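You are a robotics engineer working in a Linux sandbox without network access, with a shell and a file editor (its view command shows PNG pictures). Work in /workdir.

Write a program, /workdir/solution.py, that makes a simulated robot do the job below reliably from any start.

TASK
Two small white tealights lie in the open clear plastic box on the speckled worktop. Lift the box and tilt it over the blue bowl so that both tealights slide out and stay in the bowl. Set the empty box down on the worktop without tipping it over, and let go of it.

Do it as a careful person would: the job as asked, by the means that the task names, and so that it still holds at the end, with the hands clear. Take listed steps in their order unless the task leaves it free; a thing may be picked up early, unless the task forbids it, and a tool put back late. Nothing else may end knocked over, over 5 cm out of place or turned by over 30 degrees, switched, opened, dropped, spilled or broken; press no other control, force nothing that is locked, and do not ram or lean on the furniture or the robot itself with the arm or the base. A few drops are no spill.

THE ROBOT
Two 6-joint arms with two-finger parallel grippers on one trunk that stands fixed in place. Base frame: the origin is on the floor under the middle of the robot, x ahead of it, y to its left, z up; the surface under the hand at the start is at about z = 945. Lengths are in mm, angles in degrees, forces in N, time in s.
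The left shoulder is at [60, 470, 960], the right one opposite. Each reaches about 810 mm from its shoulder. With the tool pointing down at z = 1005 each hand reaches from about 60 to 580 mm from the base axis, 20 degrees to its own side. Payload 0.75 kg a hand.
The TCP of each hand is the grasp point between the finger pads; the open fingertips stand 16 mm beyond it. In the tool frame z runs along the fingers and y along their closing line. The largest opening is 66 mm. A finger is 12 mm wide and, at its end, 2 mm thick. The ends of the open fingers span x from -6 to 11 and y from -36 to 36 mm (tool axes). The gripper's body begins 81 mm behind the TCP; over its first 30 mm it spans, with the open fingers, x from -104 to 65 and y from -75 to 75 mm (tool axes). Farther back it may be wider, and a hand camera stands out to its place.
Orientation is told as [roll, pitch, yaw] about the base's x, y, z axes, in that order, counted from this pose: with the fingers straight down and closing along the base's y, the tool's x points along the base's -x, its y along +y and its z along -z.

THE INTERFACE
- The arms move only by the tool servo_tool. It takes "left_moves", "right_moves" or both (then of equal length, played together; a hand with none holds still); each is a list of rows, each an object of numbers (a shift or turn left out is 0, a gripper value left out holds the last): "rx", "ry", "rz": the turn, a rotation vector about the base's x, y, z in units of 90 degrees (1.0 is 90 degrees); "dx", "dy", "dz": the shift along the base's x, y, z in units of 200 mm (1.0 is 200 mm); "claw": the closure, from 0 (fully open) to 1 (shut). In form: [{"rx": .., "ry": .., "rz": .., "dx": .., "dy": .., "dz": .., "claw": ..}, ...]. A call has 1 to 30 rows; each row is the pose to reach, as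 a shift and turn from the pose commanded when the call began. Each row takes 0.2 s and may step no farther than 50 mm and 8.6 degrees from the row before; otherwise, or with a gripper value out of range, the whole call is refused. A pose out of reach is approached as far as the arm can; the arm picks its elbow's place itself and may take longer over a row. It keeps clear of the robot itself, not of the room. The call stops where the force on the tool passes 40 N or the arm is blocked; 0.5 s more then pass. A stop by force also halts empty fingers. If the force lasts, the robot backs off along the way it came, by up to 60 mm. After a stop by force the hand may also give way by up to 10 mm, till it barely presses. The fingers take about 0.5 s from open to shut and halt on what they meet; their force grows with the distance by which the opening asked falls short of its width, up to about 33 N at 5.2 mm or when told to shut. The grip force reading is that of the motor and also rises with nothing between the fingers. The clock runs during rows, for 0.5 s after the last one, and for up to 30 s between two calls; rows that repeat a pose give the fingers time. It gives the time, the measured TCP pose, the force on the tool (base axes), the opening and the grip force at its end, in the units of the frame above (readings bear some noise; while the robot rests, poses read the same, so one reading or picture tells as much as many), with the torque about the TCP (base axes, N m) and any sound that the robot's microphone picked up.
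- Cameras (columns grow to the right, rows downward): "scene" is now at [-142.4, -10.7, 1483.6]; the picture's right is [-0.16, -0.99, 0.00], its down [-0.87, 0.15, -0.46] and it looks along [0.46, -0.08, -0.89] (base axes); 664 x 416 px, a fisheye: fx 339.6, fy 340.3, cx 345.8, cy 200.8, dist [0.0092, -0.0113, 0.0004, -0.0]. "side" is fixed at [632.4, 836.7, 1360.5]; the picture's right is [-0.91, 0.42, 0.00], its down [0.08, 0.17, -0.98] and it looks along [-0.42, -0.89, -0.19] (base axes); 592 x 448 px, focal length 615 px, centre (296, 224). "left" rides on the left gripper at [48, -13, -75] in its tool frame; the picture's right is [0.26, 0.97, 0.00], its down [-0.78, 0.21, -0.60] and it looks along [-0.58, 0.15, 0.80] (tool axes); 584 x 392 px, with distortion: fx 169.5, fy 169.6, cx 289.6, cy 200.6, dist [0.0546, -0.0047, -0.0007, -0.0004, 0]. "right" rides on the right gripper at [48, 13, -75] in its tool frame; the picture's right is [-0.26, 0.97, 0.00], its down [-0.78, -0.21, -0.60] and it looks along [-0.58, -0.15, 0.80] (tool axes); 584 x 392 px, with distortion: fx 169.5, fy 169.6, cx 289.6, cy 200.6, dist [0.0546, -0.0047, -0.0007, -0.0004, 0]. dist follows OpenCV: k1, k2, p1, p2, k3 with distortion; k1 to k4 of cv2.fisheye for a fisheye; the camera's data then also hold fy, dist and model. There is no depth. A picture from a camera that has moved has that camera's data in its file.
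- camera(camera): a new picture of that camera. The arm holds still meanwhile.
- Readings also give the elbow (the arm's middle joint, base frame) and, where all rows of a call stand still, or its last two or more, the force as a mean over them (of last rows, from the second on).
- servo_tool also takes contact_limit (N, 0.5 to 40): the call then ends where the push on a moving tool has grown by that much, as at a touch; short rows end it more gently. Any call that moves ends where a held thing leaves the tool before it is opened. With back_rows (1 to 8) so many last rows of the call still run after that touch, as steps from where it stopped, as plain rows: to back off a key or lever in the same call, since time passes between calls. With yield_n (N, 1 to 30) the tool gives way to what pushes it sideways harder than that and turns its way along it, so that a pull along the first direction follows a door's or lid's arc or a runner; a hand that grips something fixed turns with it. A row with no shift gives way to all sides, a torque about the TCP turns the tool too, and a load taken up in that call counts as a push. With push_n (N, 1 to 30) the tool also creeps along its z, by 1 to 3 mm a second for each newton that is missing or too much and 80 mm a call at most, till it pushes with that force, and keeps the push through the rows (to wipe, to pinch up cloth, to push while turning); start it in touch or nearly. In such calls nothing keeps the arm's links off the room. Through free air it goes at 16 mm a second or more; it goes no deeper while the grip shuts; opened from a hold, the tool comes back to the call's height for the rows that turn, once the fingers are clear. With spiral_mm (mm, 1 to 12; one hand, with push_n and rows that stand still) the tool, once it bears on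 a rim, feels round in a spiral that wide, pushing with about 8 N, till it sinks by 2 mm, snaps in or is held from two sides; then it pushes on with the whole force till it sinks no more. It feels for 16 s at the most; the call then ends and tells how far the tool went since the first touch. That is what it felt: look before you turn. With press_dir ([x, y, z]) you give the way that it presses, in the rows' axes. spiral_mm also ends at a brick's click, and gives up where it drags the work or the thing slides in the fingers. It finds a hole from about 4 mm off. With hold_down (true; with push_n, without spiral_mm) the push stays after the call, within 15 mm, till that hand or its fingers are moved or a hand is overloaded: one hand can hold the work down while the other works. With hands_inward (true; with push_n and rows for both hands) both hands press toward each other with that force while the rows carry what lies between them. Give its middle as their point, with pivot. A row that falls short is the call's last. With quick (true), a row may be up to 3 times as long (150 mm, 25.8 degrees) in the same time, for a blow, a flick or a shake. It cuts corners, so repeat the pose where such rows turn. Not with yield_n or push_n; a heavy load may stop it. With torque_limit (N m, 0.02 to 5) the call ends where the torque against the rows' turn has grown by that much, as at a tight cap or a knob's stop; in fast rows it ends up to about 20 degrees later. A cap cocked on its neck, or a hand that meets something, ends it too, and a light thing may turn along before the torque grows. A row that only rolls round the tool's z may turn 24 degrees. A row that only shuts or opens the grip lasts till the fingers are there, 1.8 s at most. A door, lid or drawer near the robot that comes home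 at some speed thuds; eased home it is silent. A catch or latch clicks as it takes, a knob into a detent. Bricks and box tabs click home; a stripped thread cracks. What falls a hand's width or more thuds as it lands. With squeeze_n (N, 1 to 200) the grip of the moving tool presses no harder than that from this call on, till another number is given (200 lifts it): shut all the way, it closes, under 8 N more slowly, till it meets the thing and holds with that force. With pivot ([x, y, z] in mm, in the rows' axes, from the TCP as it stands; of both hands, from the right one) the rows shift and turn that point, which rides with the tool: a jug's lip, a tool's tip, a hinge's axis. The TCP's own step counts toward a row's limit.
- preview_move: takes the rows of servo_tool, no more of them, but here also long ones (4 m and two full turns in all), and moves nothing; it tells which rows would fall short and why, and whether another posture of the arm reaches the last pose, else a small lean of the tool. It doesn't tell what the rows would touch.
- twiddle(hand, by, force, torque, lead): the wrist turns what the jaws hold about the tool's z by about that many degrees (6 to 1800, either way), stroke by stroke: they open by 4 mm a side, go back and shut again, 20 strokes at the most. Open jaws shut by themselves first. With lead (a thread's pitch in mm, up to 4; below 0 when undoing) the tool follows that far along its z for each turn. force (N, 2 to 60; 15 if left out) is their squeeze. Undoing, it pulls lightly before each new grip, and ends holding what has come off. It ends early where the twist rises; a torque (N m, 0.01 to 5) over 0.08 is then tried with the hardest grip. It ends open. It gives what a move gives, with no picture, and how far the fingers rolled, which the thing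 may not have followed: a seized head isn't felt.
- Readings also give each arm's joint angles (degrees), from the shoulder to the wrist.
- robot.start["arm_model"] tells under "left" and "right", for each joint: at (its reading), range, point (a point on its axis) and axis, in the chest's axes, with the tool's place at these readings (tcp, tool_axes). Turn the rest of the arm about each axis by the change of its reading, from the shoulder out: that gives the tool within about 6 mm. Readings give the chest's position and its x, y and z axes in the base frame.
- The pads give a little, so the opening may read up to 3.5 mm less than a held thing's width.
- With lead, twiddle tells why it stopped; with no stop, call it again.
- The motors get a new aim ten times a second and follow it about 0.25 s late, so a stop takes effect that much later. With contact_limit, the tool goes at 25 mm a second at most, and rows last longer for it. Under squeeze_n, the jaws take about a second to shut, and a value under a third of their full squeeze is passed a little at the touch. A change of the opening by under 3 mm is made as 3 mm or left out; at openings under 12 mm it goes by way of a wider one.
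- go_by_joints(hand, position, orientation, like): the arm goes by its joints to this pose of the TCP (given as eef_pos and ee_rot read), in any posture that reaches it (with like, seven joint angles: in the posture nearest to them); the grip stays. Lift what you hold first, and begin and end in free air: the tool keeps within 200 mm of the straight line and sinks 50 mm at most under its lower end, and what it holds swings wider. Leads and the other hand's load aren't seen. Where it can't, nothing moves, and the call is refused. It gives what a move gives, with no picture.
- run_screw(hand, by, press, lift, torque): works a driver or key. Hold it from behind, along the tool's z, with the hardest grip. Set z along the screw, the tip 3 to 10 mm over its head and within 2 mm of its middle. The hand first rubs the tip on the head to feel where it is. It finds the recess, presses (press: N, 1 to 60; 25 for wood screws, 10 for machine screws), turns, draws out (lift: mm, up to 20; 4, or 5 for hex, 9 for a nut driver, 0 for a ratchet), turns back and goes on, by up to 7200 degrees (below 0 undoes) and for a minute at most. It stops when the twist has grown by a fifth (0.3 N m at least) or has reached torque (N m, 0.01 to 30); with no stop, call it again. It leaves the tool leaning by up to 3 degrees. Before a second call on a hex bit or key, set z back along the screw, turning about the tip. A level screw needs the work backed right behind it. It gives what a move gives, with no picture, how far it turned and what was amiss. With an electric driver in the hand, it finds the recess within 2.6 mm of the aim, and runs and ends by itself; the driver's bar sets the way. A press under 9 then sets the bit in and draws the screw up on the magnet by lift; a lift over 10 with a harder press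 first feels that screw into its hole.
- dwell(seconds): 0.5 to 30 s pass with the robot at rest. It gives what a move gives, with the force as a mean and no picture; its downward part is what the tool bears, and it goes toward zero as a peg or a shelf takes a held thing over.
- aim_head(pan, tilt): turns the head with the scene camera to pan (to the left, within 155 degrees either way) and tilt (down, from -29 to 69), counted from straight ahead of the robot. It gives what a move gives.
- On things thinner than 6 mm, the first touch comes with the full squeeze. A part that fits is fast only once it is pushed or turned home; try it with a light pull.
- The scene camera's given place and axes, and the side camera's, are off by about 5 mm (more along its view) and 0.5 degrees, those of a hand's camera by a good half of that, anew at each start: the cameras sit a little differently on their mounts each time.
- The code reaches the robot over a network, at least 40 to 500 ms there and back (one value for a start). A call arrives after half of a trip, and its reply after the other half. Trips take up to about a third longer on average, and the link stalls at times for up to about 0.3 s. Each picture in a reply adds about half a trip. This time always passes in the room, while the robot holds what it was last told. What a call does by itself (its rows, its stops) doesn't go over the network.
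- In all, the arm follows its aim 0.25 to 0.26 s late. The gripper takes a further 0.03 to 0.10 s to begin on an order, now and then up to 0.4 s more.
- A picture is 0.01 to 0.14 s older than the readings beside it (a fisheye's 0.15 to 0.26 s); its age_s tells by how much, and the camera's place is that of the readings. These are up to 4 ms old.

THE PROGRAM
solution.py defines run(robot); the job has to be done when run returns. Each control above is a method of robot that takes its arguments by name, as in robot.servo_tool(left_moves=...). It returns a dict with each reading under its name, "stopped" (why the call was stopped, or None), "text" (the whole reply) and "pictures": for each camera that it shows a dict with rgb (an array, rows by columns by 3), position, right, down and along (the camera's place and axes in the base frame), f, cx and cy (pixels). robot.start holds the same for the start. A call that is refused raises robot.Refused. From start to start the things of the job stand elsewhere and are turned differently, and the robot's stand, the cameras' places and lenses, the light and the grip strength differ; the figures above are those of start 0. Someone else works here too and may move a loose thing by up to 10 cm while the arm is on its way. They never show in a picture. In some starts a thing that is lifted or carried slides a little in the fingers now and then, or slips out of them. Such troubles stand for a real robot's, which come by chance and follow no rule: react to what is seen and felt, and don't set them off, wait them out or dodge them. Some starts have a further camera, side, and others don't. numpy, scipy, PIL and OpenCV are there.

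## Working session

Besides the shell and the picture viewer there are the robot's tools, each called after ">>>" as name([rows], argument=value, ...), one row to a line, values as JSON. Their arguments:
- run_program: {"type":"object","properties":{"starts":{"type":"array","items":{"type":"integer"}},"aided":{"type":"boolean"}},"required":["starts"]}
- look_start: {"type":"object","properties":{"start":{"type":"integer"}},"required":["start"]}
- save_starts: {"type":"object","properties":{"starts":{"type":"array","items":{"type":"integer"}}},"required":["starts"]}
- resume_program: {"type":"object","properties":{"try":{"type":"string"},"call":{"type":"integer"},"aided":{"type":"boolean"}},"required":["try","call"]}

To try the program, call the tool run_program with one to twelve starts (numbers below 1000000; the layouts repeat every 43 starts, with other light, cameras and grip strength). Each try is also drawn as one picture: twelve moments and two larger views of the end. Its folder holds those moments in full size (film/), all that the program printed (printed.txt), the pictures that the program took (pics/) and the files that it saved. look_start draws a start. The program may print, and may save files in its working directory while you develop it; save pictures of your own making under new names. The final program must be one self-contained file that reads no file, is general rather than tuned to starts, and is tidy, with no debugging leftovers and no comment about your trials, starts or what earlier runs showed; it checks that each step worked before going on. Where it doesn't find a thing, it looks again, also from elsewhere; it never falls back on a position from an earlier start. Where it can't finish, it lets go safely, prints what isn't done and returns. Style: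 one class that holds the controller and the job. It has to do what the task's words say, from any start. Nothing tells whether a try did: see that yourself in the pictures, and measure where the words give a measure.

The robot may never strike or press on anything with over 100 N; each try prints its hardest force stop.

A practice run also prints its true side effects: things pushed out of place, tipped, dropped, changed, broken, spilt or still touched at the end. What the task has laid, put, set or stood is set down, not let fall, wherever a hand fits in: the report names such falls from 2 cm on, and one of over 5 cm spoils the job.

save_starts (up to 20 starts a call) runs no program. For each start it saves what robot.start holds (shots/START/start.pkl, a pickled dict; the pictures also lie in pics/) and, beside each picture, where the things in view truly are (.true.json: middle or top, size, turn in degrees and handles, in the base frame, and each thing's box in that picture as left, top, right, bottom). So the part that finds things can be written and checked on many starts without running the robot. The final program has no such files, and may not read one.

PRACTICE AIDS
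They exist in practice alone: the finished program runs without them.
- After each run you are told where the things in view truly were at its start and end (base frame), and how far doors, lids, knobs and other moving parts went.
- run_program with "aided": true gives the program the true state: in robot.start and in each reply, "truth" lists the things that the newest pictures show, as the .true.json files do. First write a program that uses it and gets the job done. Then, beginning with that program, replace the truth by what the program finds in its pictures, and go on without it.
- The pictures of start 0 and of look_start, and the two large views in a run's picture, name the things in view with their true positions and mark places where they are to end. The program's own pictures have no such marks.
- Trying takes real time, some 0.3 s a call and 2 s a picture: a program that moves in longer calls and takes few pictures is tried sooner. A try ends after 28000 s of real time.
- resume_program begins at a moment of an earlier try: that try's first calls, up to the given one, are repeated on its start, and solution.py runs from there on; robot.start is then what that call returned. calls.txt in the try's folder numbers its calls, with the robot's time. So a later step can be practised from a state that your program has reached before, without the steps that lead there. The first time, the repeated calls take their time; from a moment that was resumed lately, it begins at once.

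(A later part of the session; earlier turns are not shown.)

>>> run_program(starts=[250,251,252,254,255,256,257,261,263,266,285,289], aided=true)

```text
start 250: the program ran to its end; ended at 104 s after 42 calls; force stops 0; side effects: none; picture: runs/013_start250/film.png
truly, at the start (base frame, mm): food box middle [458.0, -27.0, 975.0], turned 3.0 degrees; cereal bowl middle [496.0, -196.0, 979.0], turned -176.0 degrees; tealight middle [428.0, -29.0, 957.0], turned -87.0 degrees; tealight middle [488.0, -25.0, 957.0], turned -87.0 degrees; jug mixer plug middle [420.0, -678.0, 1100.0], turned -180.0 degrees; mixer dial middle [479.0, -480.0, 989.0], turned to 0.0 degrees (shut 0.0, open 90.0); front large ring knob middle [340.0, 490.0, 872.0], turned to 0.0 degrees (shut 0.0, open 150.0); jug mixer cord middle [473.0, -634.0, 972.0]; front small ring knob middle [340.0, 375.0, 872.0], turned to 0.0 degrees (shut 0.0, open 150.0); mixer jug middle [618.0, -420.0, 1129.0], turned -90.0 degrees; back small ring knob middle [340.0, 260.0, 872.0], turned to 0.0 degrees (shut 0.0, open 150.0); mixer lid middle [670.0, -420.0, 1260.0], turned -90.0 degrees; jug mixer middle [644.0, -420.0, 1101.0], turned -90.0 degrees; oven mode dial middle [334.0, 472.0, 755.0], turned to 0.0 degrees (shut 0.0, open 270.0); back large ring knob middle [340.0, 145.0, 872.0], turned to 0.0 degrees (shut 0.0, open 150.0)
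truly, at the end (base frame, mm): food box middle [459.0, -24.0, 975.0], turned 5.0 degrees; cereal bowl middle [496.0, -196.0, 979.0], turned -176.0 degrees; tealight middle [529.0, -201.0, 970.0], turned -172.0 degrees; tealight middle [492.0, -211.0, 970.0], turned 75.0 degrees; jug mixer plug middle [420.0, -678.0, 1100.0], turned -180.0 degrees; mixer dial middle [479.0, -480.0, 989.0], turned to 0.0 degrees (shut 0.0, open 90.0); front large ring knob middle [340.0, 490.0, 872.0], turned to 0.0 degrees (shut 0.0, open 150.0); front small ring knob middle [340.0, 375.0, 872.0], turned to 0.0 degrees (shut 0.0, open 150.0); jug mixer cord middle [473.0, -634.0, 972.0]; mixer jug middle [618.0, -420.0, 1129.0], turned -90.0 degrees; back small ring knob middle [340.0, 260.0, 872.0], turned to 0.0 degrees (shut 0.0, open 150.0); mixer lid middle [670.0, -420.0, 1260.0], turned -90.0 degrees; oven mode dial middle [334.0, 472.0, 755.0], turned to 0.0 degrees (shut 0.0, open 270.0); jug mixer middle [644.0, -420.0, 1101.0], turned -90.0 degrees; back large ring knob middle [340.0, 145.0, 872.0], turned to 0.0 degrees (shut 0.0, open 150.0)
truly, parts that move: mixer dial turns from 0 (shut) to 90 (open) degrees: 0 at the start, 0 to 0 on the way, 0 at the end; front large ring knob turns from 0 (shut) to 150 (open) degrees: 0 at the start, 0 to 0 on the way, 0 at the end; front small ring knob turns from 0 (shut) to 150 (open) degrees: 0 at the start, 0 to 0 on the way, 0 at the end; back small ring knob turns from 0 (shut) to 150 (open) degrees: 0 at the start, 0 to 0 on the way, 0 at the end; oven mode dial turns from 0 (shut) to 270 (open) degrees: 0 at the start, 0 to 0 on the way, 0 at the end; back large ring knob turns from 0 (shut) to 150 (open) degrees: 0 at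 the start, 0 to 0 on the way, 0 at the end; oven temperature dial turns from 0 (shut) to 260 (open) degrees: 0 at the start, 0 to 0 on the way, 0 at the end
Done.

start 251: the program ran to its end; ended at 114 s after 42 calls; force stops 0; side effects: none; picture: runs/013_start251/film.png
truly, at the start (base frame, mm): food box middle [450.0, 30.0, 975.0], turned 101.0 degrees; cereal bowl middle [434.0, -174.0, 979.0], turned -75.0 degrees; tealight middle [456.0, 1.0, 957.0], turned 11.0 degrees; tealight middle [444.0, 59.0, 957.0], turned 11.0 degrees; mixer dial middle [429.0, -480.0, 989.0], turned to 0.0 degrees (shut 0.0, open 90.0); jug mixer plug middle [370.0, -678.0, 1100.0], turned -180.0 degrees; jug mixer cord middle [423.0, -634.0, 972.0]; mixer jug middle [568.0, -420.0, 1129.0], turned -90.0 degrees; front large ring knob middle [290.0, 490.0, 872.0], turned to 0.0 degrees (shut 0.0, open 150.0); front small ring knob middle [290.0, 375.0, 872.0], turned to 0.0 degrees (shut 0.0, open 150.0); mixer lid middle [620.0, -420.0, 1260.0], turned -90.0 degrees; back small ring knob middle [290.0, 260.0, 872.0], turned to 0.0 degrees (shut 0.0, open 150.0); jug mixer middle [594.0, -420.0, 1101.0], turned -90.0 degrees; oven mode dial middle [284.0, 472.0, 755.0], turned to 0.0 degrees (shut 0.0, open 270.0); top corner unit drawer middle [524.0, -350.0, 814.0], slid to 0.0 (shut 0.0, open 475.0); back large ring knob middle [290.0, 145.0, 872.0], turned to 0.0 degrees (shut 0.0, open 150.0)
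truly, at the end (base frame, mm): food box middle [454.0, 18.0, 975.0], turned 101.0 degrees; cereal bowl middle [434.0, -174.0, 979.0], turned -75.0 degrees; tealight middle [449.0, -181.0, 972.0], turned 50.0 degrees; tealight middle [428.0, -159.0, 961.0], turned 0.0 degrees; mixer dial middle [429.0, -480.0, 989.0], turned to 0.0 degrees (shut 0.0, open 90.0); jug mixer plug middle [370.0, -678.0, 1100.0], turned -180.0 degrees; jug mixer cord middle [423.0, -634.0, 972.0]; front large ring knob middle [290.0, 490.0, 872.0], turned to 0.0 degrees (shut 0.0, open 150.0); mixer jug middle [568.0, -420.0, 1129.0], turned -90.0 degrees; front small ring knob middle [290.0, 375.0, 872.0], turned to 0.0 degrees (shut 0.0, open 150.0); mixer lid middle [620.0, -420.0, 1260.0], turned -90.0 degrees; back small ring knob middle [290.0, 260.0, 872.0], turned to 0.0 degrees (shut 0.0, open 150.0); jug mixer middle [594.0, -420.0, 1101.0], turned -90.0 degrees; oven mode dial middle [284.0, 472.0, 755.0], turned to 0.0 degrees (shut 0.0, open 270.0); back large ring knob middle [290.0, 145.0, 872.0], turned to 0.0 degrees (shut 0.0, open 150.0); top corner unit drawer middle [524.0, -350.0, 814.0], slid to 0.0 (shut 0.0, open 475.0)
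truly, parts that move: mixer dial turns from 0 (shut) to 90 (open) degrees: 0 at the start, 0 to 0 on the way, 0 at the end; front large ring knob turns from 0 (shut) to 150 (open) degrees: 0 at the start, 0 to 0 on the way, 0 at the end; front small ring knob turns from 0 (shut) to 150 (open) degrees: 0 at the start, 0 to 0 on the way, 0 at the end; back small ring knob turns from 0 (shut) to 150 (open) degrees: 0 at the start, 0 to 0 on the way, 0 at the end; oven mode dial turns from 0 (shut) to 270 (open) degrees: 0 at the start, 0 to 0 on the way, 0 at the end; top corner unit drawer slides from 0 (shut) to 475 (open) mm: 0 at the start, 0 to 0 on the way, 0 at the end; back large ring knob turns from 0 (shut) to 150 (open) degrees: 0 at the start, 0 to 0 on the way, 0 at the end; oven temperature dial turns from 0 (shut) to 260 (open) degrees: 0 at the start, 0 to 0 on the way, 0 at the end
Done.

start 252: the program ran to its end; ended at 98 s after 41 calls; force stops 0; side effects: none; picture: runs/013_start252/film.png
truly, at the start (base frame, mm): food box middle [435.0, 15.0, 975.0], turned 5.0 degrees; cereal bowl middle [493.0, -166.0, 979.0], turned 91.0 degrees; tealight middle [405.0, 12.0, 957.0], turned -85.0 degrees; tealight middle [465.0, 18.0, 957.0], turned -85.0 degrees; jug mixer plug middle [420.0, -678.0, 1100.0], turned -180.0 degrees; mixer dial middle [479.0, -480.0, 989.0], turned to 0.0 degrees (shut 0.0, open 90.0); front large ring knob middle [340.0, 490.0, 872.0], turned to 0.0 degrees (shut 0.0, open 150.0); jug mixer cord middle [473.0, -634.0, 972.0]; front small ring knob middle [340.0, 375.0, 872.0], turned to 0.0 degrees (shut 0.0, open 150.0); mixer jug middle [618.0, -420.0, 1129.0], turned -90.0 degrees;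 back small ring knob middle [340.0, 260.0, 872.0], turned to 0.0 degrees (shut 0.0, open 150.0); mixer lid middle [670.0, -420.0, 1260.0], turned -90.0 degrees; jug mixer middle [644.0, -420.0, 1101.0], turned -90.0 degrees; oven mode dial middle [334.0, 472.0, 755.0], turned to 0.0 degrees (shut 0.0, open 270.0); back large ring knob middle [340.0, 145.0, 872.0], turned to 0.0 degrees (shut 0.0, open 150.0)
truly, at the end (base frame, mm): food box middle [437.0, 4.0, 975.0], turned 3.0 degrees; cereal bowl middle [493.0, -166.0, 979.0], turned 91.0 degrees; tealight middle [501.0, -166.0, 961.0], turned -14.0 degrees; tealight middle [471.0, -161.0, 972.0], turned -82.0 degrees; jug mixer plug middle [420.0, -678.0, 1100.0], turned -180.0 degrees; mixer dial middle [479.0, -480.0, 989.0], turned to 0.0 degrees (shut 0.0, open 90.0); front large ring knob middle [340.0, 490.0, 872.0], turned to 0.0 degrees (shut 0.0, open 150.0); front small ring knob middle [340.0, 375.0, 872.0], turned to 0.0 degrees (shut 0.0, open 150.0); jug mixer cord middle [473.0, -634.0, 972.0]; mixer jug middle [618.0, -420.0, 1129.0], turned -90.0 degrees; back small ring knob middle [340.0, 260.0, 872.0], turned to 0.0 degrees (shut 0.0, open 150.0); mixer lid middle [670.0, -420.0, 1260.0], turned -90.0 degrees; oven mode dial middle [334.0, 472.0, 755.0], turned to 0.0 degrees (shut 0.0, open 270.0); jug mixer middle [644.0, -420.0, 1101.0], turned -90.0 degrees; back large ring knob middle [340.0, 145.0, 872.0], turned to 0.0 degrees (shut 0.0, open 150.0)
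truly, parts that move: mixer dial turns from 0 (shut) to 90 (open) degrees: 0 at the start, 0 to 0 on the way, 0 at the end; front large ring knob turns from 0 (shut) to 150 (open) degrees: 0 at the start, 0 to 0 on the way, 0 at the end; front small ring knob turns from 0 (shut) to 150 (open) degrees: 0 at the start, 0 to 0 on the way, 0 at the end; back small ring knob turns from 0 (shut) to 150 (open) degrees: 0 at the start, 0 to 0 on the way, 0 at the end; oven mode dial turns from 0 (shut) to 270 (open) degrees: 0 at the start, 0 to 0 on the way, 0 at the end; back large ring knob turns from 0 (shut) to 150 (open) degrees: 0 at the start, 0 to 0 on the way, 0 at the end; oven temperature dial turns from 0 (shut) to 260 (open) degrees: 0 at the start, 0 to 0 on the way, 0 at the end
Done.

start 254: the program ran to its end; ended at 109 s after 40 calls; force stops 0; side effects: none; picture: runs/013_start254/film.png
truly, at the start (base frame, mm): food box middle [554.0, -58.0, 975.0], turned 1.0 degrees; cereal bowl middle [510.0, -200.0, 979.0], turned -90.0 degrees; tealight middle [524.0, -58.0, 957.0], turned -89.0 degrees; tealight middle [584.0, -58.0, 957.0], turned -89.0 degrees; jug mixer plug middle [470.0, -678.0, 1100.0], turned -180.0 degrees; mixer dial middle [529.0, -480.0, 989.0], turned to 0.0 degrees (shut 0.0, open 90.0); front large ring knob middle [390.0, 490.0, 872.0], turned to 0.0 degrees (shut 0.0, open 150.0); front small ring knob middle [390.0, 375.0, 872.0], turned to 0.0 degrees (shut 0.0, open 150.0); jug mixer cord middle [523.0, -634.0, 972.0]; back small ring knob middle [390.0, 260.0, 872.0], turned to 0.0 degrees (shut 0.0, open 150.0); mixer jug middle [668.0, -420.0, 1129.0], turned -90.0 degrees; oven mode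 dial middle [384.0, 472.0, 755.0], turned to 0.0 degrees (shut 0.0, open 270.0); mixer lid middle [720.0, -420.0, 1260.0], turned -90.0 degrees; back large ring knob middle [390.0, 145.0, 872.0], turned to 0.0 degrees (shut 0.0, open 150.0)
truly, at the end (base frame, mm): food box middle [551.0, -61.0, 975.0], turned 2.0 degrees; cereal bowl middle [510.0, -200.0, 979.0], turned -90.0 degrees; tealight middle [530.0, -195.0, 972.0], turned 157.0 degrees; tealight middle [506.0, -215.0, 961.0], turned 52.0 degrees; jug mixer plug middle [470.0, -678.0, 1100.0], turned -180.0 degrees; mixer dial middle [529.0, -480.0, 989.0], turned to 0.0 degrees (shut 0.0, open 90.0); front large ring knob middle [390.0, 490.0, 872.0], turned to 0.0 degrees (shut 0.0, open 150.0); front small ring knob middle [390.0, 375.0, 872.0], turned to 0.0 degrees (shut 0.0, open 150.0); jug mixer cord middle [523.0, -634.0, 972.0]; back small ring knob middle [390.0, 260.0, 872.0], turned to 0.0 degrees (shut 0.0, open 150.0); mixer jug middle [668.0, -420.0, 1129.0], turned -90.0 degrees; oven mode dial middle [384.0, 472.0, 755.0], turned to 0.0 degrees (shut 0.0, open 270.0); mixer lid middle [720.0, -420.0, 1260.0], turned -90.0 degrees; back large ring knob middle [390.0, 145.0, 872.0], turned to 0.0 degrees (shut 0.0, open 150.0)
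truly, parts that move: mixer dial turns from 0 (shut) to 90 (open) degrees: 0 at the start, 0 to 0 on the way, 0 at the end; front large ring knob turns from 0 (shut) to 150 (open) degrees: 0 at the start, 0 to 0 on the way, 0 at the end; front small ring knob turns from 0 (shut) to 150 (open) degrees: 0 at the start, 0 to 0 on the way, 0 at the end; back small ring knob turns from 0 (shut) to 150 (open) degrees: 0 at the start, 0 to 0 on the way, 0 at the end; oven mode dial turns from 0 (shut) to 270 (open) degrees: 0 at the start, 0 to 0 on the way, 0 at the end; back large ring knob turns from 0 (shut) to 150 (open) degrees: 0 at the start, 0 to 0 on the way, 0 at the end; oven temperature dial turns from 0 (shut) to 260 (open) degrees: 0 at the start, 0 to 0 on the way, 0 at the end; top corner unit drawer slides from 0 (shut) to 475 (open) mm: 0 at the start, 0 to 0 on the way, 0 at the end
Done.

start 255: the program ran to its end; ended at 110 s after 44 calls; force stops 0; side effects: none; picture: runs/013_start255/film.png
truly, at the start (base frame, mm): food box middle [365.0, -15.0, 975.0], turned -59.0 degrees; cereal bowl middle [410.0, -200.0, 979.0], turned -90.0 degrees; tealight middle [350.0, 11.0, 957.0], turned -149.0 degrees; tealight middle [380.0, -41.0, 957.0], turned -149.0 degrees; mixer dial middle [429.0, -480.0, 989.0], turned to 0.0 degrees (shut 0.0, open 90.0); jug mixer plug middle [370.0, -678.0, 1100.0], turned -180.0 degrees; jug mixer cord middle [423.0, -634.0, 972.0]; mixer jug middle [568.0, -420.0, 1129.0], turned -90.0 degrees; front large ring knob middle [290.0, 490.0, 872.0], turned to 0.0 degrees (shut 0.0, open 150.0); front small ring knob middle [290.0, 375.0, 872.0], turned to 0.0 degrees (shut 0.0, open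 150.0); mixer lid middle [620.0, -420.0, 1260.0], turned -90.0 degrees; back small ring knob middle [290.0, 260.0, 872.0], turned to 0.0 degrees (shut 0.0, open 150.0); jug mixer middle [594.0, -420.0, 1101.0], turned -90.0 degrees; oven mode dial middle [284.0, 472.0, 755.0], turned to 0.0 degrees (shut 0.0, open 270.0); top corner unit drawer middle [524.0, -350.0, 814.0], slid to 0.0 (shut 0.0, open 475.0); back large ring knob middle [290.0, 145.0, 872.0], turned to 0.0 degrees (shut 0.0, open 150.0)
truly, at the end (base frame, mm): food box middle [364.0, -32.0, 975.0], turned -60.0 degrees; cereal bowl middle [410.0, -200.0, 979.0], turned -90.0 degrees; tealight middle [404.0, -215.0, 961.0], turned 94.0 degrees; tealight middle [428.0, -183.0, 967.0], turned 3.0 degrees; mixer dial middle [429.0, -480.0, 989.0], turned to 0.0 degrees (shut 0.0, open 90.0); jug mixer plug middle [370.0, -678.0, 1100.0], turned -180.0 degrees; jug mixer cord middle [423.0, -634.0, 972.0]; front large ring knob middle [290.0, 490.0, 872.0], turned to 0.0 degrees (shut 0.0, open 150.0); mixer jug middle [568.0, -420.0, 1129.0], turned -90.0 degrees; front small ring knob middle [290.0, 375.0, 872.0], turned to 0.0 degrees (shut 0.0, open 150.0); mixer lid middle [620.0, -420.0, 1260.0], turned -90.0 degrees; back small ring knob middle [290.0, 260.0, 872.0], turned to 0.0 degrees (shut 0.0, open 150.0); jug mixer middle [594.0, -420.0, 1101.0], turned -90.0 degrees; oven mode dial middle [284.0, 472.0, 755.0], turned to 0.0 degrees (shut 0.0, open 270.0); top corner unit drawer middle [524.0, -350.0, 814.0], slid to 0.0 (shut 0.0, open 475.0); back large ring knob middle [290.0, 145.0, 872.0], turned to 0.0 degrees (shut 0.0, open 150.0)
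truly, parts that move: mixer dial turns from 0 (shut) to 90 (open) degrees: 0 at the start, 0 to 0 on the way, 0 at the end; front large ring knob turns from 0 (shut) to 150 (open) degrees: 0 at the start, 0 to 0 on the way, 0 at the end; front small ring knob turns from 0 (shut) to 150 (open) degrees: 0 at the start, 0 to 0 on the way, 0 at the end; back small ring knob turns from 0 (shut) to 150 (open) degrees: 0 at the start, 0 to 0 on the way, 0 at the end; oven mode dial turns from 0 (shut) to 270 (open) degrees: 0 at the start, 0 to 0 on the way, 0 at the end; top corner unit drawer slides from 0 (shut) to 475 (open) mm: 0 at the start, 0 to 0 on the way, 0 at the end; back large ring knob turns from 0 (shut) to 150 (open) degrees: 0 at the start, 0 to 0 on the way, 0 at the end; oven temperature dial turns from 0 (shut) to 260 (open) degrees: 0 at the start, 0 to 0 on the way, 0 at the end
Done.

start 256: the program ran to its end; ended at 143 s after 62 calls; force stops 0; side effects: none; picture: runs/013_start256/film.png
truly, at the start (base frame, mm): food box middle [459.0, 34.0, 975.0], turned 134.0 degrees; cereal bowl middle [417.0, -190.0, 979.0], turned -4.0 degrees; tealight middle [480.0, 13.0, 957.0], turned 44.0 degrees; tealight middle [438.0, 55.0, 957.0], turned 44.0 degrees; jug mixer plug middle [420.0, -678.0, 1100.0], turned -180.0 degrees; mixer dial middle [479.0, -480.0, 989.0], turned to 0.0 degrees (shut 0.0, open 90.0); front large ring knob middle [340.0, 490.0, 872.0], turned to 0.0 degrees (shut 0.0, open 150.0); jug mixer cord middle [473.0, -634.0, 972.0]; front small ring knob middle [340.0, 375.0, 872.0], turned to 0.0 degrees (shut 0.0, open 150.0); mixer jug middle [618.0, -420.0, 1129.0], turned -90.0 degrees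; back small ring knob middle [340.0, 260.0, 872.0], turned to 0.0 degrees (shut 0.0, open 150.0); mixer lid middle [670.0, -420.0, 1260.0], turned -90.0 degrees; jug mixer middle [644.0, -420.0, 1101.0], turned -90.0 degrees; oven mode dial middle [334.0, 472.0, 755.0], turned to 0.0 degrees (shut 0.0, open 270.0); back large ring knob middle [340.0, 145.0, 872.0], turned to 0.0 degrees (shut 0.0, open 150.0)
truly, at the end (base frame, mm): food box middle [462.0, 14.0, 975.0], turned 72.0 degrees; cereal bowl middle [417.0, -190.0, 979.0], turned -4.0 degrees; tealight middle [398.0, -203.0, 966.0], turned -154.0 degrees; tealight middle [429.0, -178.0, 963.0], turned -145.0 degrees; jug mixer plug middle [420.0, -678.0, 1100.0], turned -180.0 degrees; mixer dial middle [479.0, -480.0, 989.0], turned to 0.0 degrees (shut 0.0, open 90.0); front large ring knob middle [340.0, 490.0, 872.0], turned to 0.0 degrees (shut 0.0, open 150.0); jug mixer cord middle [473.0, -634.0, 972.0]; front small ring knob middle [340.0, 375.0, 872.0], turned to 0.0 degrees (shut 0.0, open 150.0); mixer jug middle [618.0, -420.0, 1129.0], turned -90.0 degrees; back small ring knob middle [340.0, 260.0, 872.0], turned to 0.0 degrees (shut 0.0, open 150.0); mixer lid middle [670.0, -420.0, 1260.0], turned -90.0 degrees; jug mixer middle [644.0, -420.0, 1101.0], turned -90.0 degrees; oven mode dial middle [334.0, 472.0, 755.0], turned to 0.0 degrees (shut 0.0, open 270.0); back large ring knob middle [340.0, 145.0, 872.0], turned to 0.0 degrees (shut 0.0, open 150.0)
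truly, parts that move: mixer dial turns from 0 (shut) to 90 (open) degrees: 0 at the start, 0 to 0 on the way, 0 at the end; front large ring knob turns from 0 (shut) to 150 (open) degrees: 0 at the start, 0 to 0 on the way, 0 at the end; front small ring knob turns from 0 (shut) to 150 (open) degrees: 0 at the start, 0 to 0 on the way, 0 at the end; back small ring knob turns from 0 (shut) to 150 (open) degrees: 0 at the start, 0 to 0 on the way, 0 at the end; oven mode dial turns from 0 (shut) to 270 (open) degrees: 0 at the start, 0 to 0 on the way, 0 at the end; back large ring knob turns from 0 (shut) to 150 (open) degrees: 0 at the start, 0 to 0 on the way, 0 at the end; oven temperature dial turns from 0 (shut) to 260 (open) degrees: 0 at the start, 0 to 0 on the way, 0 at the end; top corner unit drawer slides from 0 (shut) to 475 (open) mm: 0 at the start, 0 to 0 on the way, 0 at the end
Done.

start 257: the program ran to its end; ended at 97 s after 41 calls; force stops 0; side effects: none; picture: runs/013_start257/film.png
truly, at the start (base frame, mm): food box middle [479.0, 18.0, 975.0], turned -157.0 degrees; cereal bowl middle [407.0, -167.0, 979.0], turned 95.0 degrees; tealight middle [507.0, 30.0, 957.0], turned 113.0 degrees; tealight middle [451.0, 6.0, 957.0], turned 113.0 degrees; jug mixer plug middle [420.0, -678.0, 1100.0], turned -180.0 degrees; mixer dial middle [479.0, -480.0, 989.0], turned to 0.0 degrees (shut 0.0, open 90.0); front large ring knob middle [340.0, 490.0, 872.0], turned to 0.0 degrees (shut 0.0, open 150.0); front small ring knob middle [340.0, 375.0, 872.0], turned to 0.0 degrees (shut 0.0, open 150.0); jug mixer cord middle [473.0, -634.0, 972.0]; mixer jug middle [618.0, -420.0, 1129.0], turned -90.0 degrees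; back small ring knob middle [340.0, 260.0, 872.0], turned to 0.0 degrees (shut 0.0, open 150.0); mixer lid middle [670.0, -420.0, 1260.0], turned -90.0 degrees; jug mixer middle [644.0, -420.0, 1101.0], turned -90.0 degrees; oven mode dial middle [334.0, 472.0, 755.0], turned to 0.0 degrees (shut 0.0, open 270.0); back large ring knob middle [340.0, 145.0, 872.0], turned to 0.0 degrees (shut 0.0, open 150.0)
truly, at the end (base frame, mm): food box middle [484.0, 10.0, 975.0], turned -174.0 degrees; cereal bowl middle [407.0, -168.0, 979.0], turned 93.0 degrees; tealight middle [402.0, -153.0, 961.0], turned -149.0 degrees; tealight middle [415.0, -190.0, 966.0], turned -145.0 degrees; jug mixer plug middle [420.0, -678.0, 1100.0], turned -180.0 degrees; mixer dial middle [479.0, -480.0, 989.0], turned to 0.0 degrees (shut 0.0, open 90.0); front large ring knob middle [340.0, 490.0, 872.0], turned to 0.0 degrees (shut 0.0, open 150.0); front small ring knob middle [340.0, 375.0, 872.0], turned to 0.0 degrees (shut 0.0, open 150.0); jug mixer cord middle [473.0, -634.0, 972.0]; mixer jug middle [618.0, -420.0, 1129.0], turned -90.0 degrees; back small ring knob middle [340.0, 260.0, 872.0], turned to 0.0 degrees (shut 0.0, open 150.0); mixer lid middle [670.0, -420.0, 1260.0], turned -90.0 degrees; oven mode dial middle [334.0, 472.0, 755.0], turned to 0.0 degrees (shut 0.0, open 270.0); jug mixer middle [644.0, -420.0, 1101.0], turned -90.0 degrees; back large ring knob middle [340.0, 145.0, 872.0], turned to 0.0 degrees (shut 0.0, open 150.0)
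truly, parts that move: mixer dial turns from 0 (shut) to 90 (open) degrees: 0 at the start, 0 to 0 on the way, 0 at the end; front large ring knob turns from 0 (shut) to 150 (open) degrees: 0 at the start, 0 to 0 on the way, 0 at the end; front small ring knob turns from 0 (shut) to 150 (open) degrees: 0 at the start, 0 to 0 on the way, 0 at the end; back small ring knob turns from 0 (shut) to 150 (open) degrees: 0 at the start, 0 to 0 on the way, 0 at the end; oven mode dial turns from 0 (shut) to 270 (open) degrees: 0 at the start, 0 to 0 on the way, 0 at the end; back large ring knob turns from 0 (shut) to 150 (open) degrees: 0 at the start, 0 to 0 on the way, 0 at the end; oven temperature dial turns from 0 (shut) to 260 (open) degrees: 0 at the start, 0 to 0 on the way, 0 at the end; top corner unit drawer slides from 0 (shut) to 475 (open) mm: 0 at the start, 0 to 0 on the way, 0 at the end
Done.

start 261: the program ran to its end; ended at 147 s after 68 calls; force stops 0; side effects: none; picture: runs/013_start261/film.png
truly, at the start (base frame, mm): food box middle [490.0, 27.0, 975.0], turned 180.0 degrees; cereal bowl middle [402.0, -126.0, 979.0], turned -2.0 degrees; tealight middle [520.0, 27.0, 957.0], turned 90.0 degrees; tealight middle [460.0, 27.0, 957.0], turned 90.0 degrees; jug mixer plug middle [420.0, -678.0, 1100.0], turned -180.0 degrees; mixer dial middle [479.0, -480.0, 989.0], turned to 0.0 degrees (shut 0.0, open 90.0); front large ring knob middle [340.0, 490.0, 872.0], turned to 0.0 degrees (shut 0.0, open 150.0); jug mixer cord middle [473.0, -634.0, 972.0]; front small ring knob middle [340.0, 375.0, 872.0], turned to 0.0 degrees (shut 0.0, open 150.0); mixer jug middle [618.0, -420.0, 1129.0], turned -90.0 degrees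; back small ring knob middle [340.0, 260.0, 872.0], turned to 0.0 degrees (shut 0.0, open 150.0); mixer lid middle [670.0, -420.0, 1260.0], turned -90.0 degrees; jug mixer middle [644.0, -420.0, 1101.0], turned -90.0 degrees; oven mode dial middle [334.0, 472.0, 755.0], turned to 0.0 degrees (shut 0.0, open 270.0); back large ring knob middle [340.0, 145.0, 872.0], turned to 0.0 degrees (shut 0.0, open 150.0)
truly, at the end (base frame, mm): food box middle [451.0, 38.0, 975.0], turned 167.0 degrees; cereal bowl middle [401.0, -126.0, 979.0], turned -2.0 degrees; tealight middle [429.0, -135.0, 969.0], turned 80.0 degrees; tealight middle [390.0, -136.0, 961.0], turned 0.0 degrees; jug mixer plug middle [420.0, -678.0, 1100.0], turned -180.0 degrees; mixer dial middle [479.0, -480.0, 989.0], turned to 0.0 degrees (shut 0.0, open 90.0); front large ring knob middle [340.0, 490.0, 872.0], turned to 0.0 degrees (shut 0.0, open 150.0); jug mixer cord middle [473.0, -634.0, 972.0]; front small ring knob middle [340.0, 375.0, 872.0], turned to 0.0 degrees (shut 0.0, open 150.0); mixer jug middle [618.0, -420.0, 1129.0], turned -90.0 degrees; back small ring knob middle [340.0, 260.0, 872.0], turned to 0.0 degrees (shut 0.0, open 150.0); mixer lid middle [670.0, -420.0, 1260.0], turned -90.0 degrees; jug mixer middle [644.0, -420.0, 1101.0], turned -90.0 degrees; oven mode dial middle [334.0, 472.0, 755.0], turned to 0.0 degrees (shut 0.0, open 270.0); back large ring knob middle [340.0, 145.0, 872.0], turned to 0.0 degrees (shut 0.0, open 150.0)
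truly, parts that move: mixer dial turns from 0 (shut) to 90 (open) degrees: 0 at the start, 0 to 0 on the way, 0 at the end; front large ring knob turns from 0 (shut) to 150 (open) degrees: 0 at the start, 0 to 0 on the way, 0 at the end; front small ring knob turns from 0 (shut) to 150 (open) degrees: 0 at the start, 0 to 0 on the way, 0 at the end; back small ring knob turns from 0 (shut) to 150 (open) degrees: 0 at the start, 0 to 0 on the way, 0 at the end; oven mode dial turns from 0 (shut) to 270 (open) degrees: 0 at the start, 0 to 0 on the way, 0 at the end; back large ring knob turns from 0 (shut) to 150 (open) degrees: 0 at the start, 0 to 0 on the way, 0 at the end; oven temperature dial turns from 0 (shut) to 260 (open) degrees: 0 at the start, 0 to 0 on the way, 0 at the end; top corner unit drawer slides from 0 (shut) to 475 (open) mm: 0 at the start, 0 to 0 on the way, 0 at the end
Done.

start 263: the program ran to its end; ended at 100 s after 42 calls; force stops 0; side effects: none; picture: runs/013_start263/film.png
truly, at the start (base frame, mm): food box middle [477.0, -10.0, 976.0], turned 108.0 degrees; cereal bowl middle [476.0, -225.0, 979.0], turned 39.0 degrees; tealight middle [486.0, -39.0, 958.0], turned 18.0 degrees; tealight middle [468.0, 19.0, 959.0], turned 18.0 degrees; mixer dial middle [529.0, -530.0, 989.0], turned to 0.0 degrees (shut 0.0, open 90.0); front large ring knob middle [390.0, 440.0, 872.0], turned to 0.0 degrees (shut 0.0, open 150.0); jug mixer plug middle [470.0, -728.0, 1100.0], turned -180.0 degrees; front small ring knob middle [390.0, 325.0, 872.0], turned to 0.0 degrees (shut 0.0, open 150.0); jug mixer cord middle [523.0, -684.0, 972.0]; mixer jug middle [668.0, -470.0, 1129.0], turned -90.0 degrees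; back small ring knob middle [390.0, 210.0, 872.0], turned to 0.0 degrees (shut 0.0, open 150.0); oven mode dial middle [384.0, 423.0, 755.0], turned to 0.0 degrees (shut 0.0, open 270.0); mixer lid middle [720.0, -470.0, 1260.0], turned -90.0 degrees; jug mixer middle [694.0, -470.0, 1101.0], turned -90.0 degrees
truly, at the end (base frame, mm): food box middle [475.0, -25.0, 975.0], turned 111.0 degrees; cereal bowl middle [476.0, -225.0, 979.0], turned 39.0 degrees; tealight middle [495.0, -231.0, 965.0], turned 85.0 degrees; tealight middle [456.0, -227.0, 965.0], turned 45.0 degrees; mixer dial middle [529.0, -530.0, 989.0], turned to 0.0 degrees (shut 0.0, open 90.0); front large ring knob middle [390.0, 440.0, 872.0], turned to 0.0 degrees (shut 0.0, open 150.0); jug mixer plug middle [470.0, -728.0, 1100.0], turned -180.0 degrees; front small ring knob middle [390.0, 325.0, 872.0], turned to 0.0 degrees (shut 0.0, open 150.0); jug mixer cord middle [523.0, -684.0, 972.0]; mixer jug middle [668.0, -470.0, 1129.0], turned -90.0 degrees; back small ring knob middle [390.0, 210.0, 872.0], turned to 0.0 degrees (shut 0.0, open 150.0); oven mode dial middle [384.0, 423.0, 755.0], turned to 0.0 degrees (shut 0.0, open 270.0); mixer lid middle [720.0, -470.0, 1260.0], turned -90.0 degrees
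truly, parts that move: mixer dial turns from 0 (shut) to 90 (open) degrees: 0 at the start, 0 to 0 on the way, 0 at the end; front large ring knob turns from 0 (shut) to 150 (open) degrees: 0 at the start, 0 to 0 on the way, 0 at the end; front small ring knob turns from 0 (shut) to 150 (open) degrees: 0 at the start, 0 to 0 on the way, 0 at the end; back small ring knob turns from 0 (shut) to 150 (open) degrees: 0 at the start, 0 to 0 on the way, 0 at the end; oven mode dial turns from 0 (shut) to 270 (open) degrees: 0 at the start, 0 to 0 on the way, 0 at the end; back large ring knob turns from 0 (shut) to 150 (open) degrees: 0 at the start, 0 to 0 on the way, 0 at the end; oven temperature dial turns from 0 (shut) to 260 (open) degrees: 0 at the start, 0 to 0 on the way, 0 at the end; top corner unit drawer slides from 0 (shut) to 475 (open) mm: 0 at the start, 0 to 0 on the way, 0 at the end
Done.

start 266: the program ran to its end; ended at 148 s after 66 calls; force stops 0; side effects: none; picture: runs/013_start266/film.png
truly, at the start (base frame, mm): food box middle [533.0, 37.0, 975.0], turned 49.0 degrees; cereal bowl middle [502.0, -161.0, 979.0], turned -86.0 degrees; tealight middle [513.0, 14.0, 957.0], turned -41.0 degrees; tealight middle [553.0, 60.0, 957.0], turned -41.0 degrees; jug mixer plug middle [520.0, -678.0, 1100.0], turned -180.0 degrees; front large ring knob middle [440.0, 490.0, 872.0], turned to 0.0 degrees (shut 0.0, open 150.0); mixer dial middle [579.0, -480.0, 989.0], turned to 0.0 degrees (shut 0.0, open 90.0); front small ring knob middle [440.0, 375.0, 872.0], turned to 0.0 degrees (shut 0.0, open 150.0); jug mixer cord middle [573.0, -634.0, 972.0]; back small ring knob middle [440.0, 260.0, 872.0], turned to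 0.0 degrees (shut 0.0, open 150.0); oven mode dial middle [434.0, 472.0, 755.0], turned to 0.0 degrees (shut 0.0, open 270.0); mixer jug middle [718.0, -420.0, 1129.0], turned -90.0 degrees
truly, at the end (base frame, mm): food box middle [491.0, 20.0, 975.0], turned 70.0 degrees; cereal bowl middle [502.0, -161.0, 979.0], turned -86.0 degrees; tealight middle [531.0, -142.0, 970.0], turned 104.0 degrees; tealight middle [493.0, -165.0, 961.0], turned -114.0 degrees; jug mixer plug middle [520.0, -678.0, 1100.0], turned -180.0 degrees; front large ring knob middle [440.0, 490.0, 872.0], turned to 0.0 degrees (shut 0.0, open 150.0); mixer dial middle [579.0, -480.0, 989.0], turned to 0.0 degrees (shut 0.0, open 90.0); front small ring knob middle [440.0, 375.0, 872.0], turned to 0.0 degrees (shut 0.0, open 150.0); jug mixer cord middle [573.0, -634.0, 972.0]; back small ring knob middle [440.0, 260.0, 872.0], turned to 0.0 degrees (shut 0.0, open 150.0); oven mode dial middle [434.0, 472.0, 755.0], turned to 0.0 degrees (shut 0.0, open 270.0); mixer jug middle [718.0, -420.0, 1129.0], turned -90.0 degrees
truly, parts that move: front large ring knob turns from 0 (shut) to 150 (open) degrees: 0 at the start, 0 to 0 on the way, 0 at the end; mixer dial turns from 0 (shut) to 90 (open) degrees: 0 at the start, 0 to 0 on the way, 0 at the end; front small ring knob turns from 0 (shut) to 150 (open) degrees: 0 at the start, 0 to 0 on the way, 0 at the end; back small ring knob turns from 0 (shut) to 150 (open) degrees: 0 at the start, 0 to 0 on the way, 0 at the end; oven mode dial turns from 0 (shut) to 270 (open) degrees: 0 at the start, 0 to 0 on the way, 0 at the end; back large ring knob turns from 0 (shut) to 150 (open) degrees: 0 at the start, 0 to 0 on the way, 0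 at the end; oven temperature dial turns from 0 (shut) to 260 (open) degrees: 0 at the start, 0 to 0 on the way, 0 at the end; top corner unit drawer slides from 0 (shut) to 475 (open) mm: 0 at the start, 0 to 0 on the way, 0 at the end
Done.

start 285: the program ran to its end; ended at 149 s after 66 calls; force stops 0; side effects: none; picture: runs/013_start285/film.png
truly, at the start (base frame, mm): food box middle [578.0, 29.0, 975.0], turned -60.0 degrees; cereal bowl middle [493.0, -250.0, 979.0], turned -92.0 degrees; tealight middle [563.0, 55.0, 957.0], turned -150.0 degrees; tealight middle [593.0, 3.0, 957.0], turned -150.0 degrees; jug mixer plug middle [520.0, -678.0, 1100.0], turned -180.0 degrees; front large ring knob middle [440.0, 490.0, 872.0], turned to 0.0 degrees (shut 0.0, open 150.0); mixer dial middle [579.0, -480.0, 989.0], turned to 0.0 degrees (shut 0.0, open 90.0); front small ring knob middle [440.0, 375.0, 872.0], turned to 0.0 degrees (shut 0.0, open 150.0); jug mixer cord middle [573.0, -634.0, 972.0]; back small ring knob middle [440.0, 260.0, 872.0], turned to 0.0 degrees (shut 0.0, open 150.0); oven mode dial middle [434.0, 472.0, 755.0], turned to 0.0 degrees (shut 0.0, open 270.0); mixer jug middle [718.0, -420.0, 1129.0], turned -90.0 degrees
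truly, at the end (base frame, mm): food box middle [531.0, 17.0, 975.0], turned -91.0 degrees; cereal bowl middle [493.0, -250.0, 979.0], turned -92.0 degrees; tealight middle [494.0, -235.0, 971.0], turned -28.0 degrees; tealight middle [487.0, -265.0, 961.0], turned -3.0 degrees; jug mixer plug middle [520.0, -678.0, 1100.0], turned -180.0 degrees; front large ring knob middle [440.0, 490.0, 872.0], turned to 0.0 degrees (shut 0.0, open 150.0); mixer dial middle [579.0, -480.0, 989.0], turned to 0.0 degrees (shut 0.0, open 90.0); front small ring knob middle [440.0, 375.0, 872.0], turned to 0.0 degrees (shut 0.0, open 150.0); jug mixer cord middle [573.0, -634.0, 972.0]; back small ring knob middle [440.0, 260.0, 872.0], turned to 0.0 degrees (shut 0.0, open 150.0); oven mode dial middle [434.0, 472.0, 755.0], turned to 0.0 degrees (shut 0.0, open 270.0); mixer jug middle [718.0, -420.0, 1129.0], turned -90.0 degrees
truly, parts that move: front large ring knob turns from 0 (shut) to 150 (open) degrees: 0 at the start, 0 to 0 on the way, 0 at the end; mixer dial turns from 0 (shut) to 90 (open) degrees: 0 at the start, 0 to 0 on the way, 0 at the end; front small ring knob turns from 0 (shut) to 150 (open) degrees: 0 at the start, 0 to 0 on the way, 0 at the end; back small ring knob turns from 0 (shut) to 150 (open) degrees: 0 at the start, 0 to 0 on the way, 0 at the end; oven mode dial turns from 0 (shut) to 270 (open) degrees: 0 at the start, 0 to 0 on the way, 0 at the end; back large ring knob turns from 0 (shut) to 150 (open) degrees: 0 at the start, 0 to 0 on the way, 0 at the end; oven temperature dial turns from 0 (shut) to 260 (open) degrees: 0 at the start, 0 to 0 on the way, 0 at the end; top corner unit drawer slides from 0 (shut) to 475 (open) mm: 0 at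 the start, 0 to 0 on the way, 0 at the end
Done.

start 289: the program ran to its end; ended at 151 s after 66 calls; force stops 0; side effects: none; picture: runs/013_start289/film.png
truly, at the start (base frame, mm): food box middle [567.0, 37.0, 976.0], turned 97.0 degrees; cereal bowl middle [548.0, -176.0, 979.0], turned 58.0 degrees; tealight middle [571.0, 7.0, 958.0], turned 7.0 degrees; tealight middle [563.0, 67.0, 959.0], turned 7.0 degrees; jug mixer plug middle [520.0, -678.0, 1100.0], turned -180.0 degrees; front large ring knob middle [440.0, 490.0, 872.0], turned to 0.0 degrees (shut 0.0, open 150.0); mixer dial middle [579.0, -480.0, 989.0], turned to 0.0 degrees (shut 0.0, open 90.0); front small ring knob middle [440.0, 375.0, 872.0], turned to 0.0 degrees (shut 0.0, open 150.0); jug mixer cord middle [573.0, -634.0, 972.0]; back small ring knob middle [440.0, 260.0, 872.0], turned to 0.0 degrees (shut 0.0, open 150.0); oven mode dial middle [434.0, 472.0, 755.0], turned to 0.0 degrees (shut 0.0, open 270.0); mixer jug middle [718.0, -420.0, 1129.0], turned -90.0 degrees
truly, at the end (base frame, mm): food box middle [526.0, 17.0, 975.0], turned 87.0 degrees; cereal bowl middle [548.0, -176.0, 979.0], turned 58.0 degrees; tealight middle [565.0, -164.0, 972.0], turned 11.0 degrees; tealight middle [529.0, -187.0, 972.0], turned 14.0 degrees; jug mixer plug middle [520.0, -678.0, 1100.0], turned -180.0 degrees; front large ring knob middle [440.0, 490.0, 872.0], turned to 0.0 degrees (shut 0.0, open 150.0); mixer dial middle [579.0, -480.0, 989.0], turned to 0.0 degrees (shut 0.0, open 90.0); front small ring knob middle [440.0, 375.0, 872.0], turned to 0.0 degrees (shut 0.0, open 150.0); jug mixer cord middle [573.0, -634.0, 972.0]; back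 small ring knob middle [440.0, 260.0, 872.0], turned to 0.0 degrees (shut 0.0, open 150.0); mixer jug middle [718.0, -420.0, 1129.0], turned -90.0 degrees; oven mode dial middle [434.0, 472.0, 755.0], turned to 0.0 degrees (shut 0.0, open 270.0)
truly, parts that move: front large ring knob turns from 0 (shut) to 150 (open) degrees: 0 at the start, 0 to 0 on the way, 0 at the end; mixer dial turns from 0 (shut) to 90 (open) degrees: 0 at the start, 0 to 0 on the way, 0 at the end; front small ring knob turns from 0 (shut) to 150 (open) degrees: 0 at the start, 0 to 0 on the way, 0 at the end; back small ring knob turns from 0 (shut) to 150 (open) degrees: 0 at the start, 0 to 0 on the way, 0 at the end; oven mode dial turns from 0 (shut) to 270 (open) degrees: 0 at the start, 0 to 0 on the way, 0 at the end; back large ring knob turns from 0 (shut) to 150 (open) degrees: 0 at the start, 0 to 0 on the way, 0 at the end; oven temperature dial turns from 0 (shut) to 260 (open) degrees: 0 at the start, 0 to 0 on the way, 0 at the end; top corner unit drawer slides from 0 (shut) to 475 (open) mm: 0 at the start, 0 to 0 on the way, 0 at the end
Done.
```

```bash
cd /workdir && cp job.py job_v4.py && cat sm.py | head -60 && OMP_NUM_THREADS=1 python sm.py runs/013_*
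```

```text
from an import *
def line_for(d):
    o=[];prev={};op=[];F=0;tb=None
    for e in load(d):
        k=e['k'];r=e.get('r',{});w=e.get('who',[''])
        if k=='camera':
            for n in('food box','cereal bowl'):
                t=things(r,n)
                if t:
                    c=np.array(t[0]['centre'])
                    if n in prev and np.abs(c-prev[n]).max()>3 and (n=='cereal bowl' or 'measure_error' in w and np.abs(c-prev[n])[2]<3): o.append(f'**{n[-4:]}{I(c-prev[n])}')
                    prev[n]=c
        if k=='servo_tool':
            h='left' if 'left_moves' in e['kw'] else 'right'
            if 'move_box' in w: op.append(r[h+'_opening'])
            F=max(F,np.linalg.norm(r[h+'_force']))
            if r['stopped']: o.append('STOP:'+w[-4])
        if k=='find_boxes' and w[-1]=='survey': o.append(f"H{e['out'][0][0]:.1f}")
        if k=='fit_standing_box': o.append(f"{'a' if w[-1]=='inspect' else 's'}{e['out'][1]:.1f}")
        if k=='fit_held_box': c=e['out'][0];o.append(f"h{e['out'][1]:.1f}({np.linalg.norm(c[:3]):.0f},{np.linalg.norm(c[3:]):.0f})")
        if k=='tealight_in_box': o.append(f"L{e['out']:.2f}")
        if k=='tealights_in_bowl': o.append(f"P{e['out'][1]:.2f}")
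        if k in('plan_pour','plan_turn'): o.append(k[5].upper()+(f"c{e['out'].cost:.0f}" if e['out'] else '-'))
    return d.split('start')[-1]+' '+' '.join(o)+(f' op{min(op):.1f}-{max(op):.1f}' if op else '')+f' F{F:.0f}'
if __name__=='__main__':
    for d in sys.argv[1:]: print(line_for(d))
250 H2.3 Pc5 s2.3 s1.7 h1.0(15,7) h1.3(5,9) L0.35 H2.1 P0.74 op6.4-7.8 F30
251 H2.1 Pc14 s1.8 s2.3 h0.9(7,1) h0.9(5,5) L0.31 H2.0 P0.89 op2.8-2.8 F28
252 H2.0 Pc4 s2.4 s1.9 h1.1(1,4) h1.1(3,4) L0.32 H2.0 P0.76 op3.4-3.5 F31
254 H1.9 Pc21 s1.9 s1.9 h1.2(1,1) h1.0(3,2) L0.38 H2.0 P0.89 op2.7-2.7 F28
255 H2.2 Pc12 s2.7 s1.4 h1.2(4,1) h0.9(3,1) L0.30 H2.0 P0.84 op3.0-3.2 F30
256 H1.9 Pc81 Tc12 s2.5 s2.2 H2.2 Pc10 s2.5 s1.7 h0.7(7,5) h1.2(6,2) L0.45 H2.2 P0.78 op3.0-3.0 F27
257 H2.0 Pc15 s2.1 s1.9 h1.1(1,7) h1.0(6,2) L0.35 H1.8 P0.85 op2.4-2.7 F29
261 H2.0 Pc39 Tc16 s2.1 s1.7 H2.0 Pc10 s2.4 s1.9 h1.1(2,3) h1.2(2,2) L0.28 H2.0 P0.79 op3.0-4.6 F26
263 H1.9 Pc13 s2.0 s1.9 h1.0(1,2) h0.9(1,2) L0.32 H1.9 P0.92 op3.4-3.4 F31
266 H2.0 Pc97 Tc26 s1.9 s1.5 H1.9 Pc22 s1.9 s1.8 h0.9(3,1) h1.2(5,2) L0.37 H1.8 P0.97 op2.9-2.9 F29
285 H1.9 P- Tc16 s2.4 s2.2 H2.1 Pc27 s1.6 s1.3 h1.2(8,4) h1.1(8,1) L0.30 H1.8 P0.74 op2.2-2.9 F36
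289 H2.0 P- Tc16 s2.0 s1.8 H2.0 Pc32 s1.8 s1.9 h0.9(9,1) h1.1(4,1) L0.33 H1.8 P0.76 op3.6-3.8 F33
```

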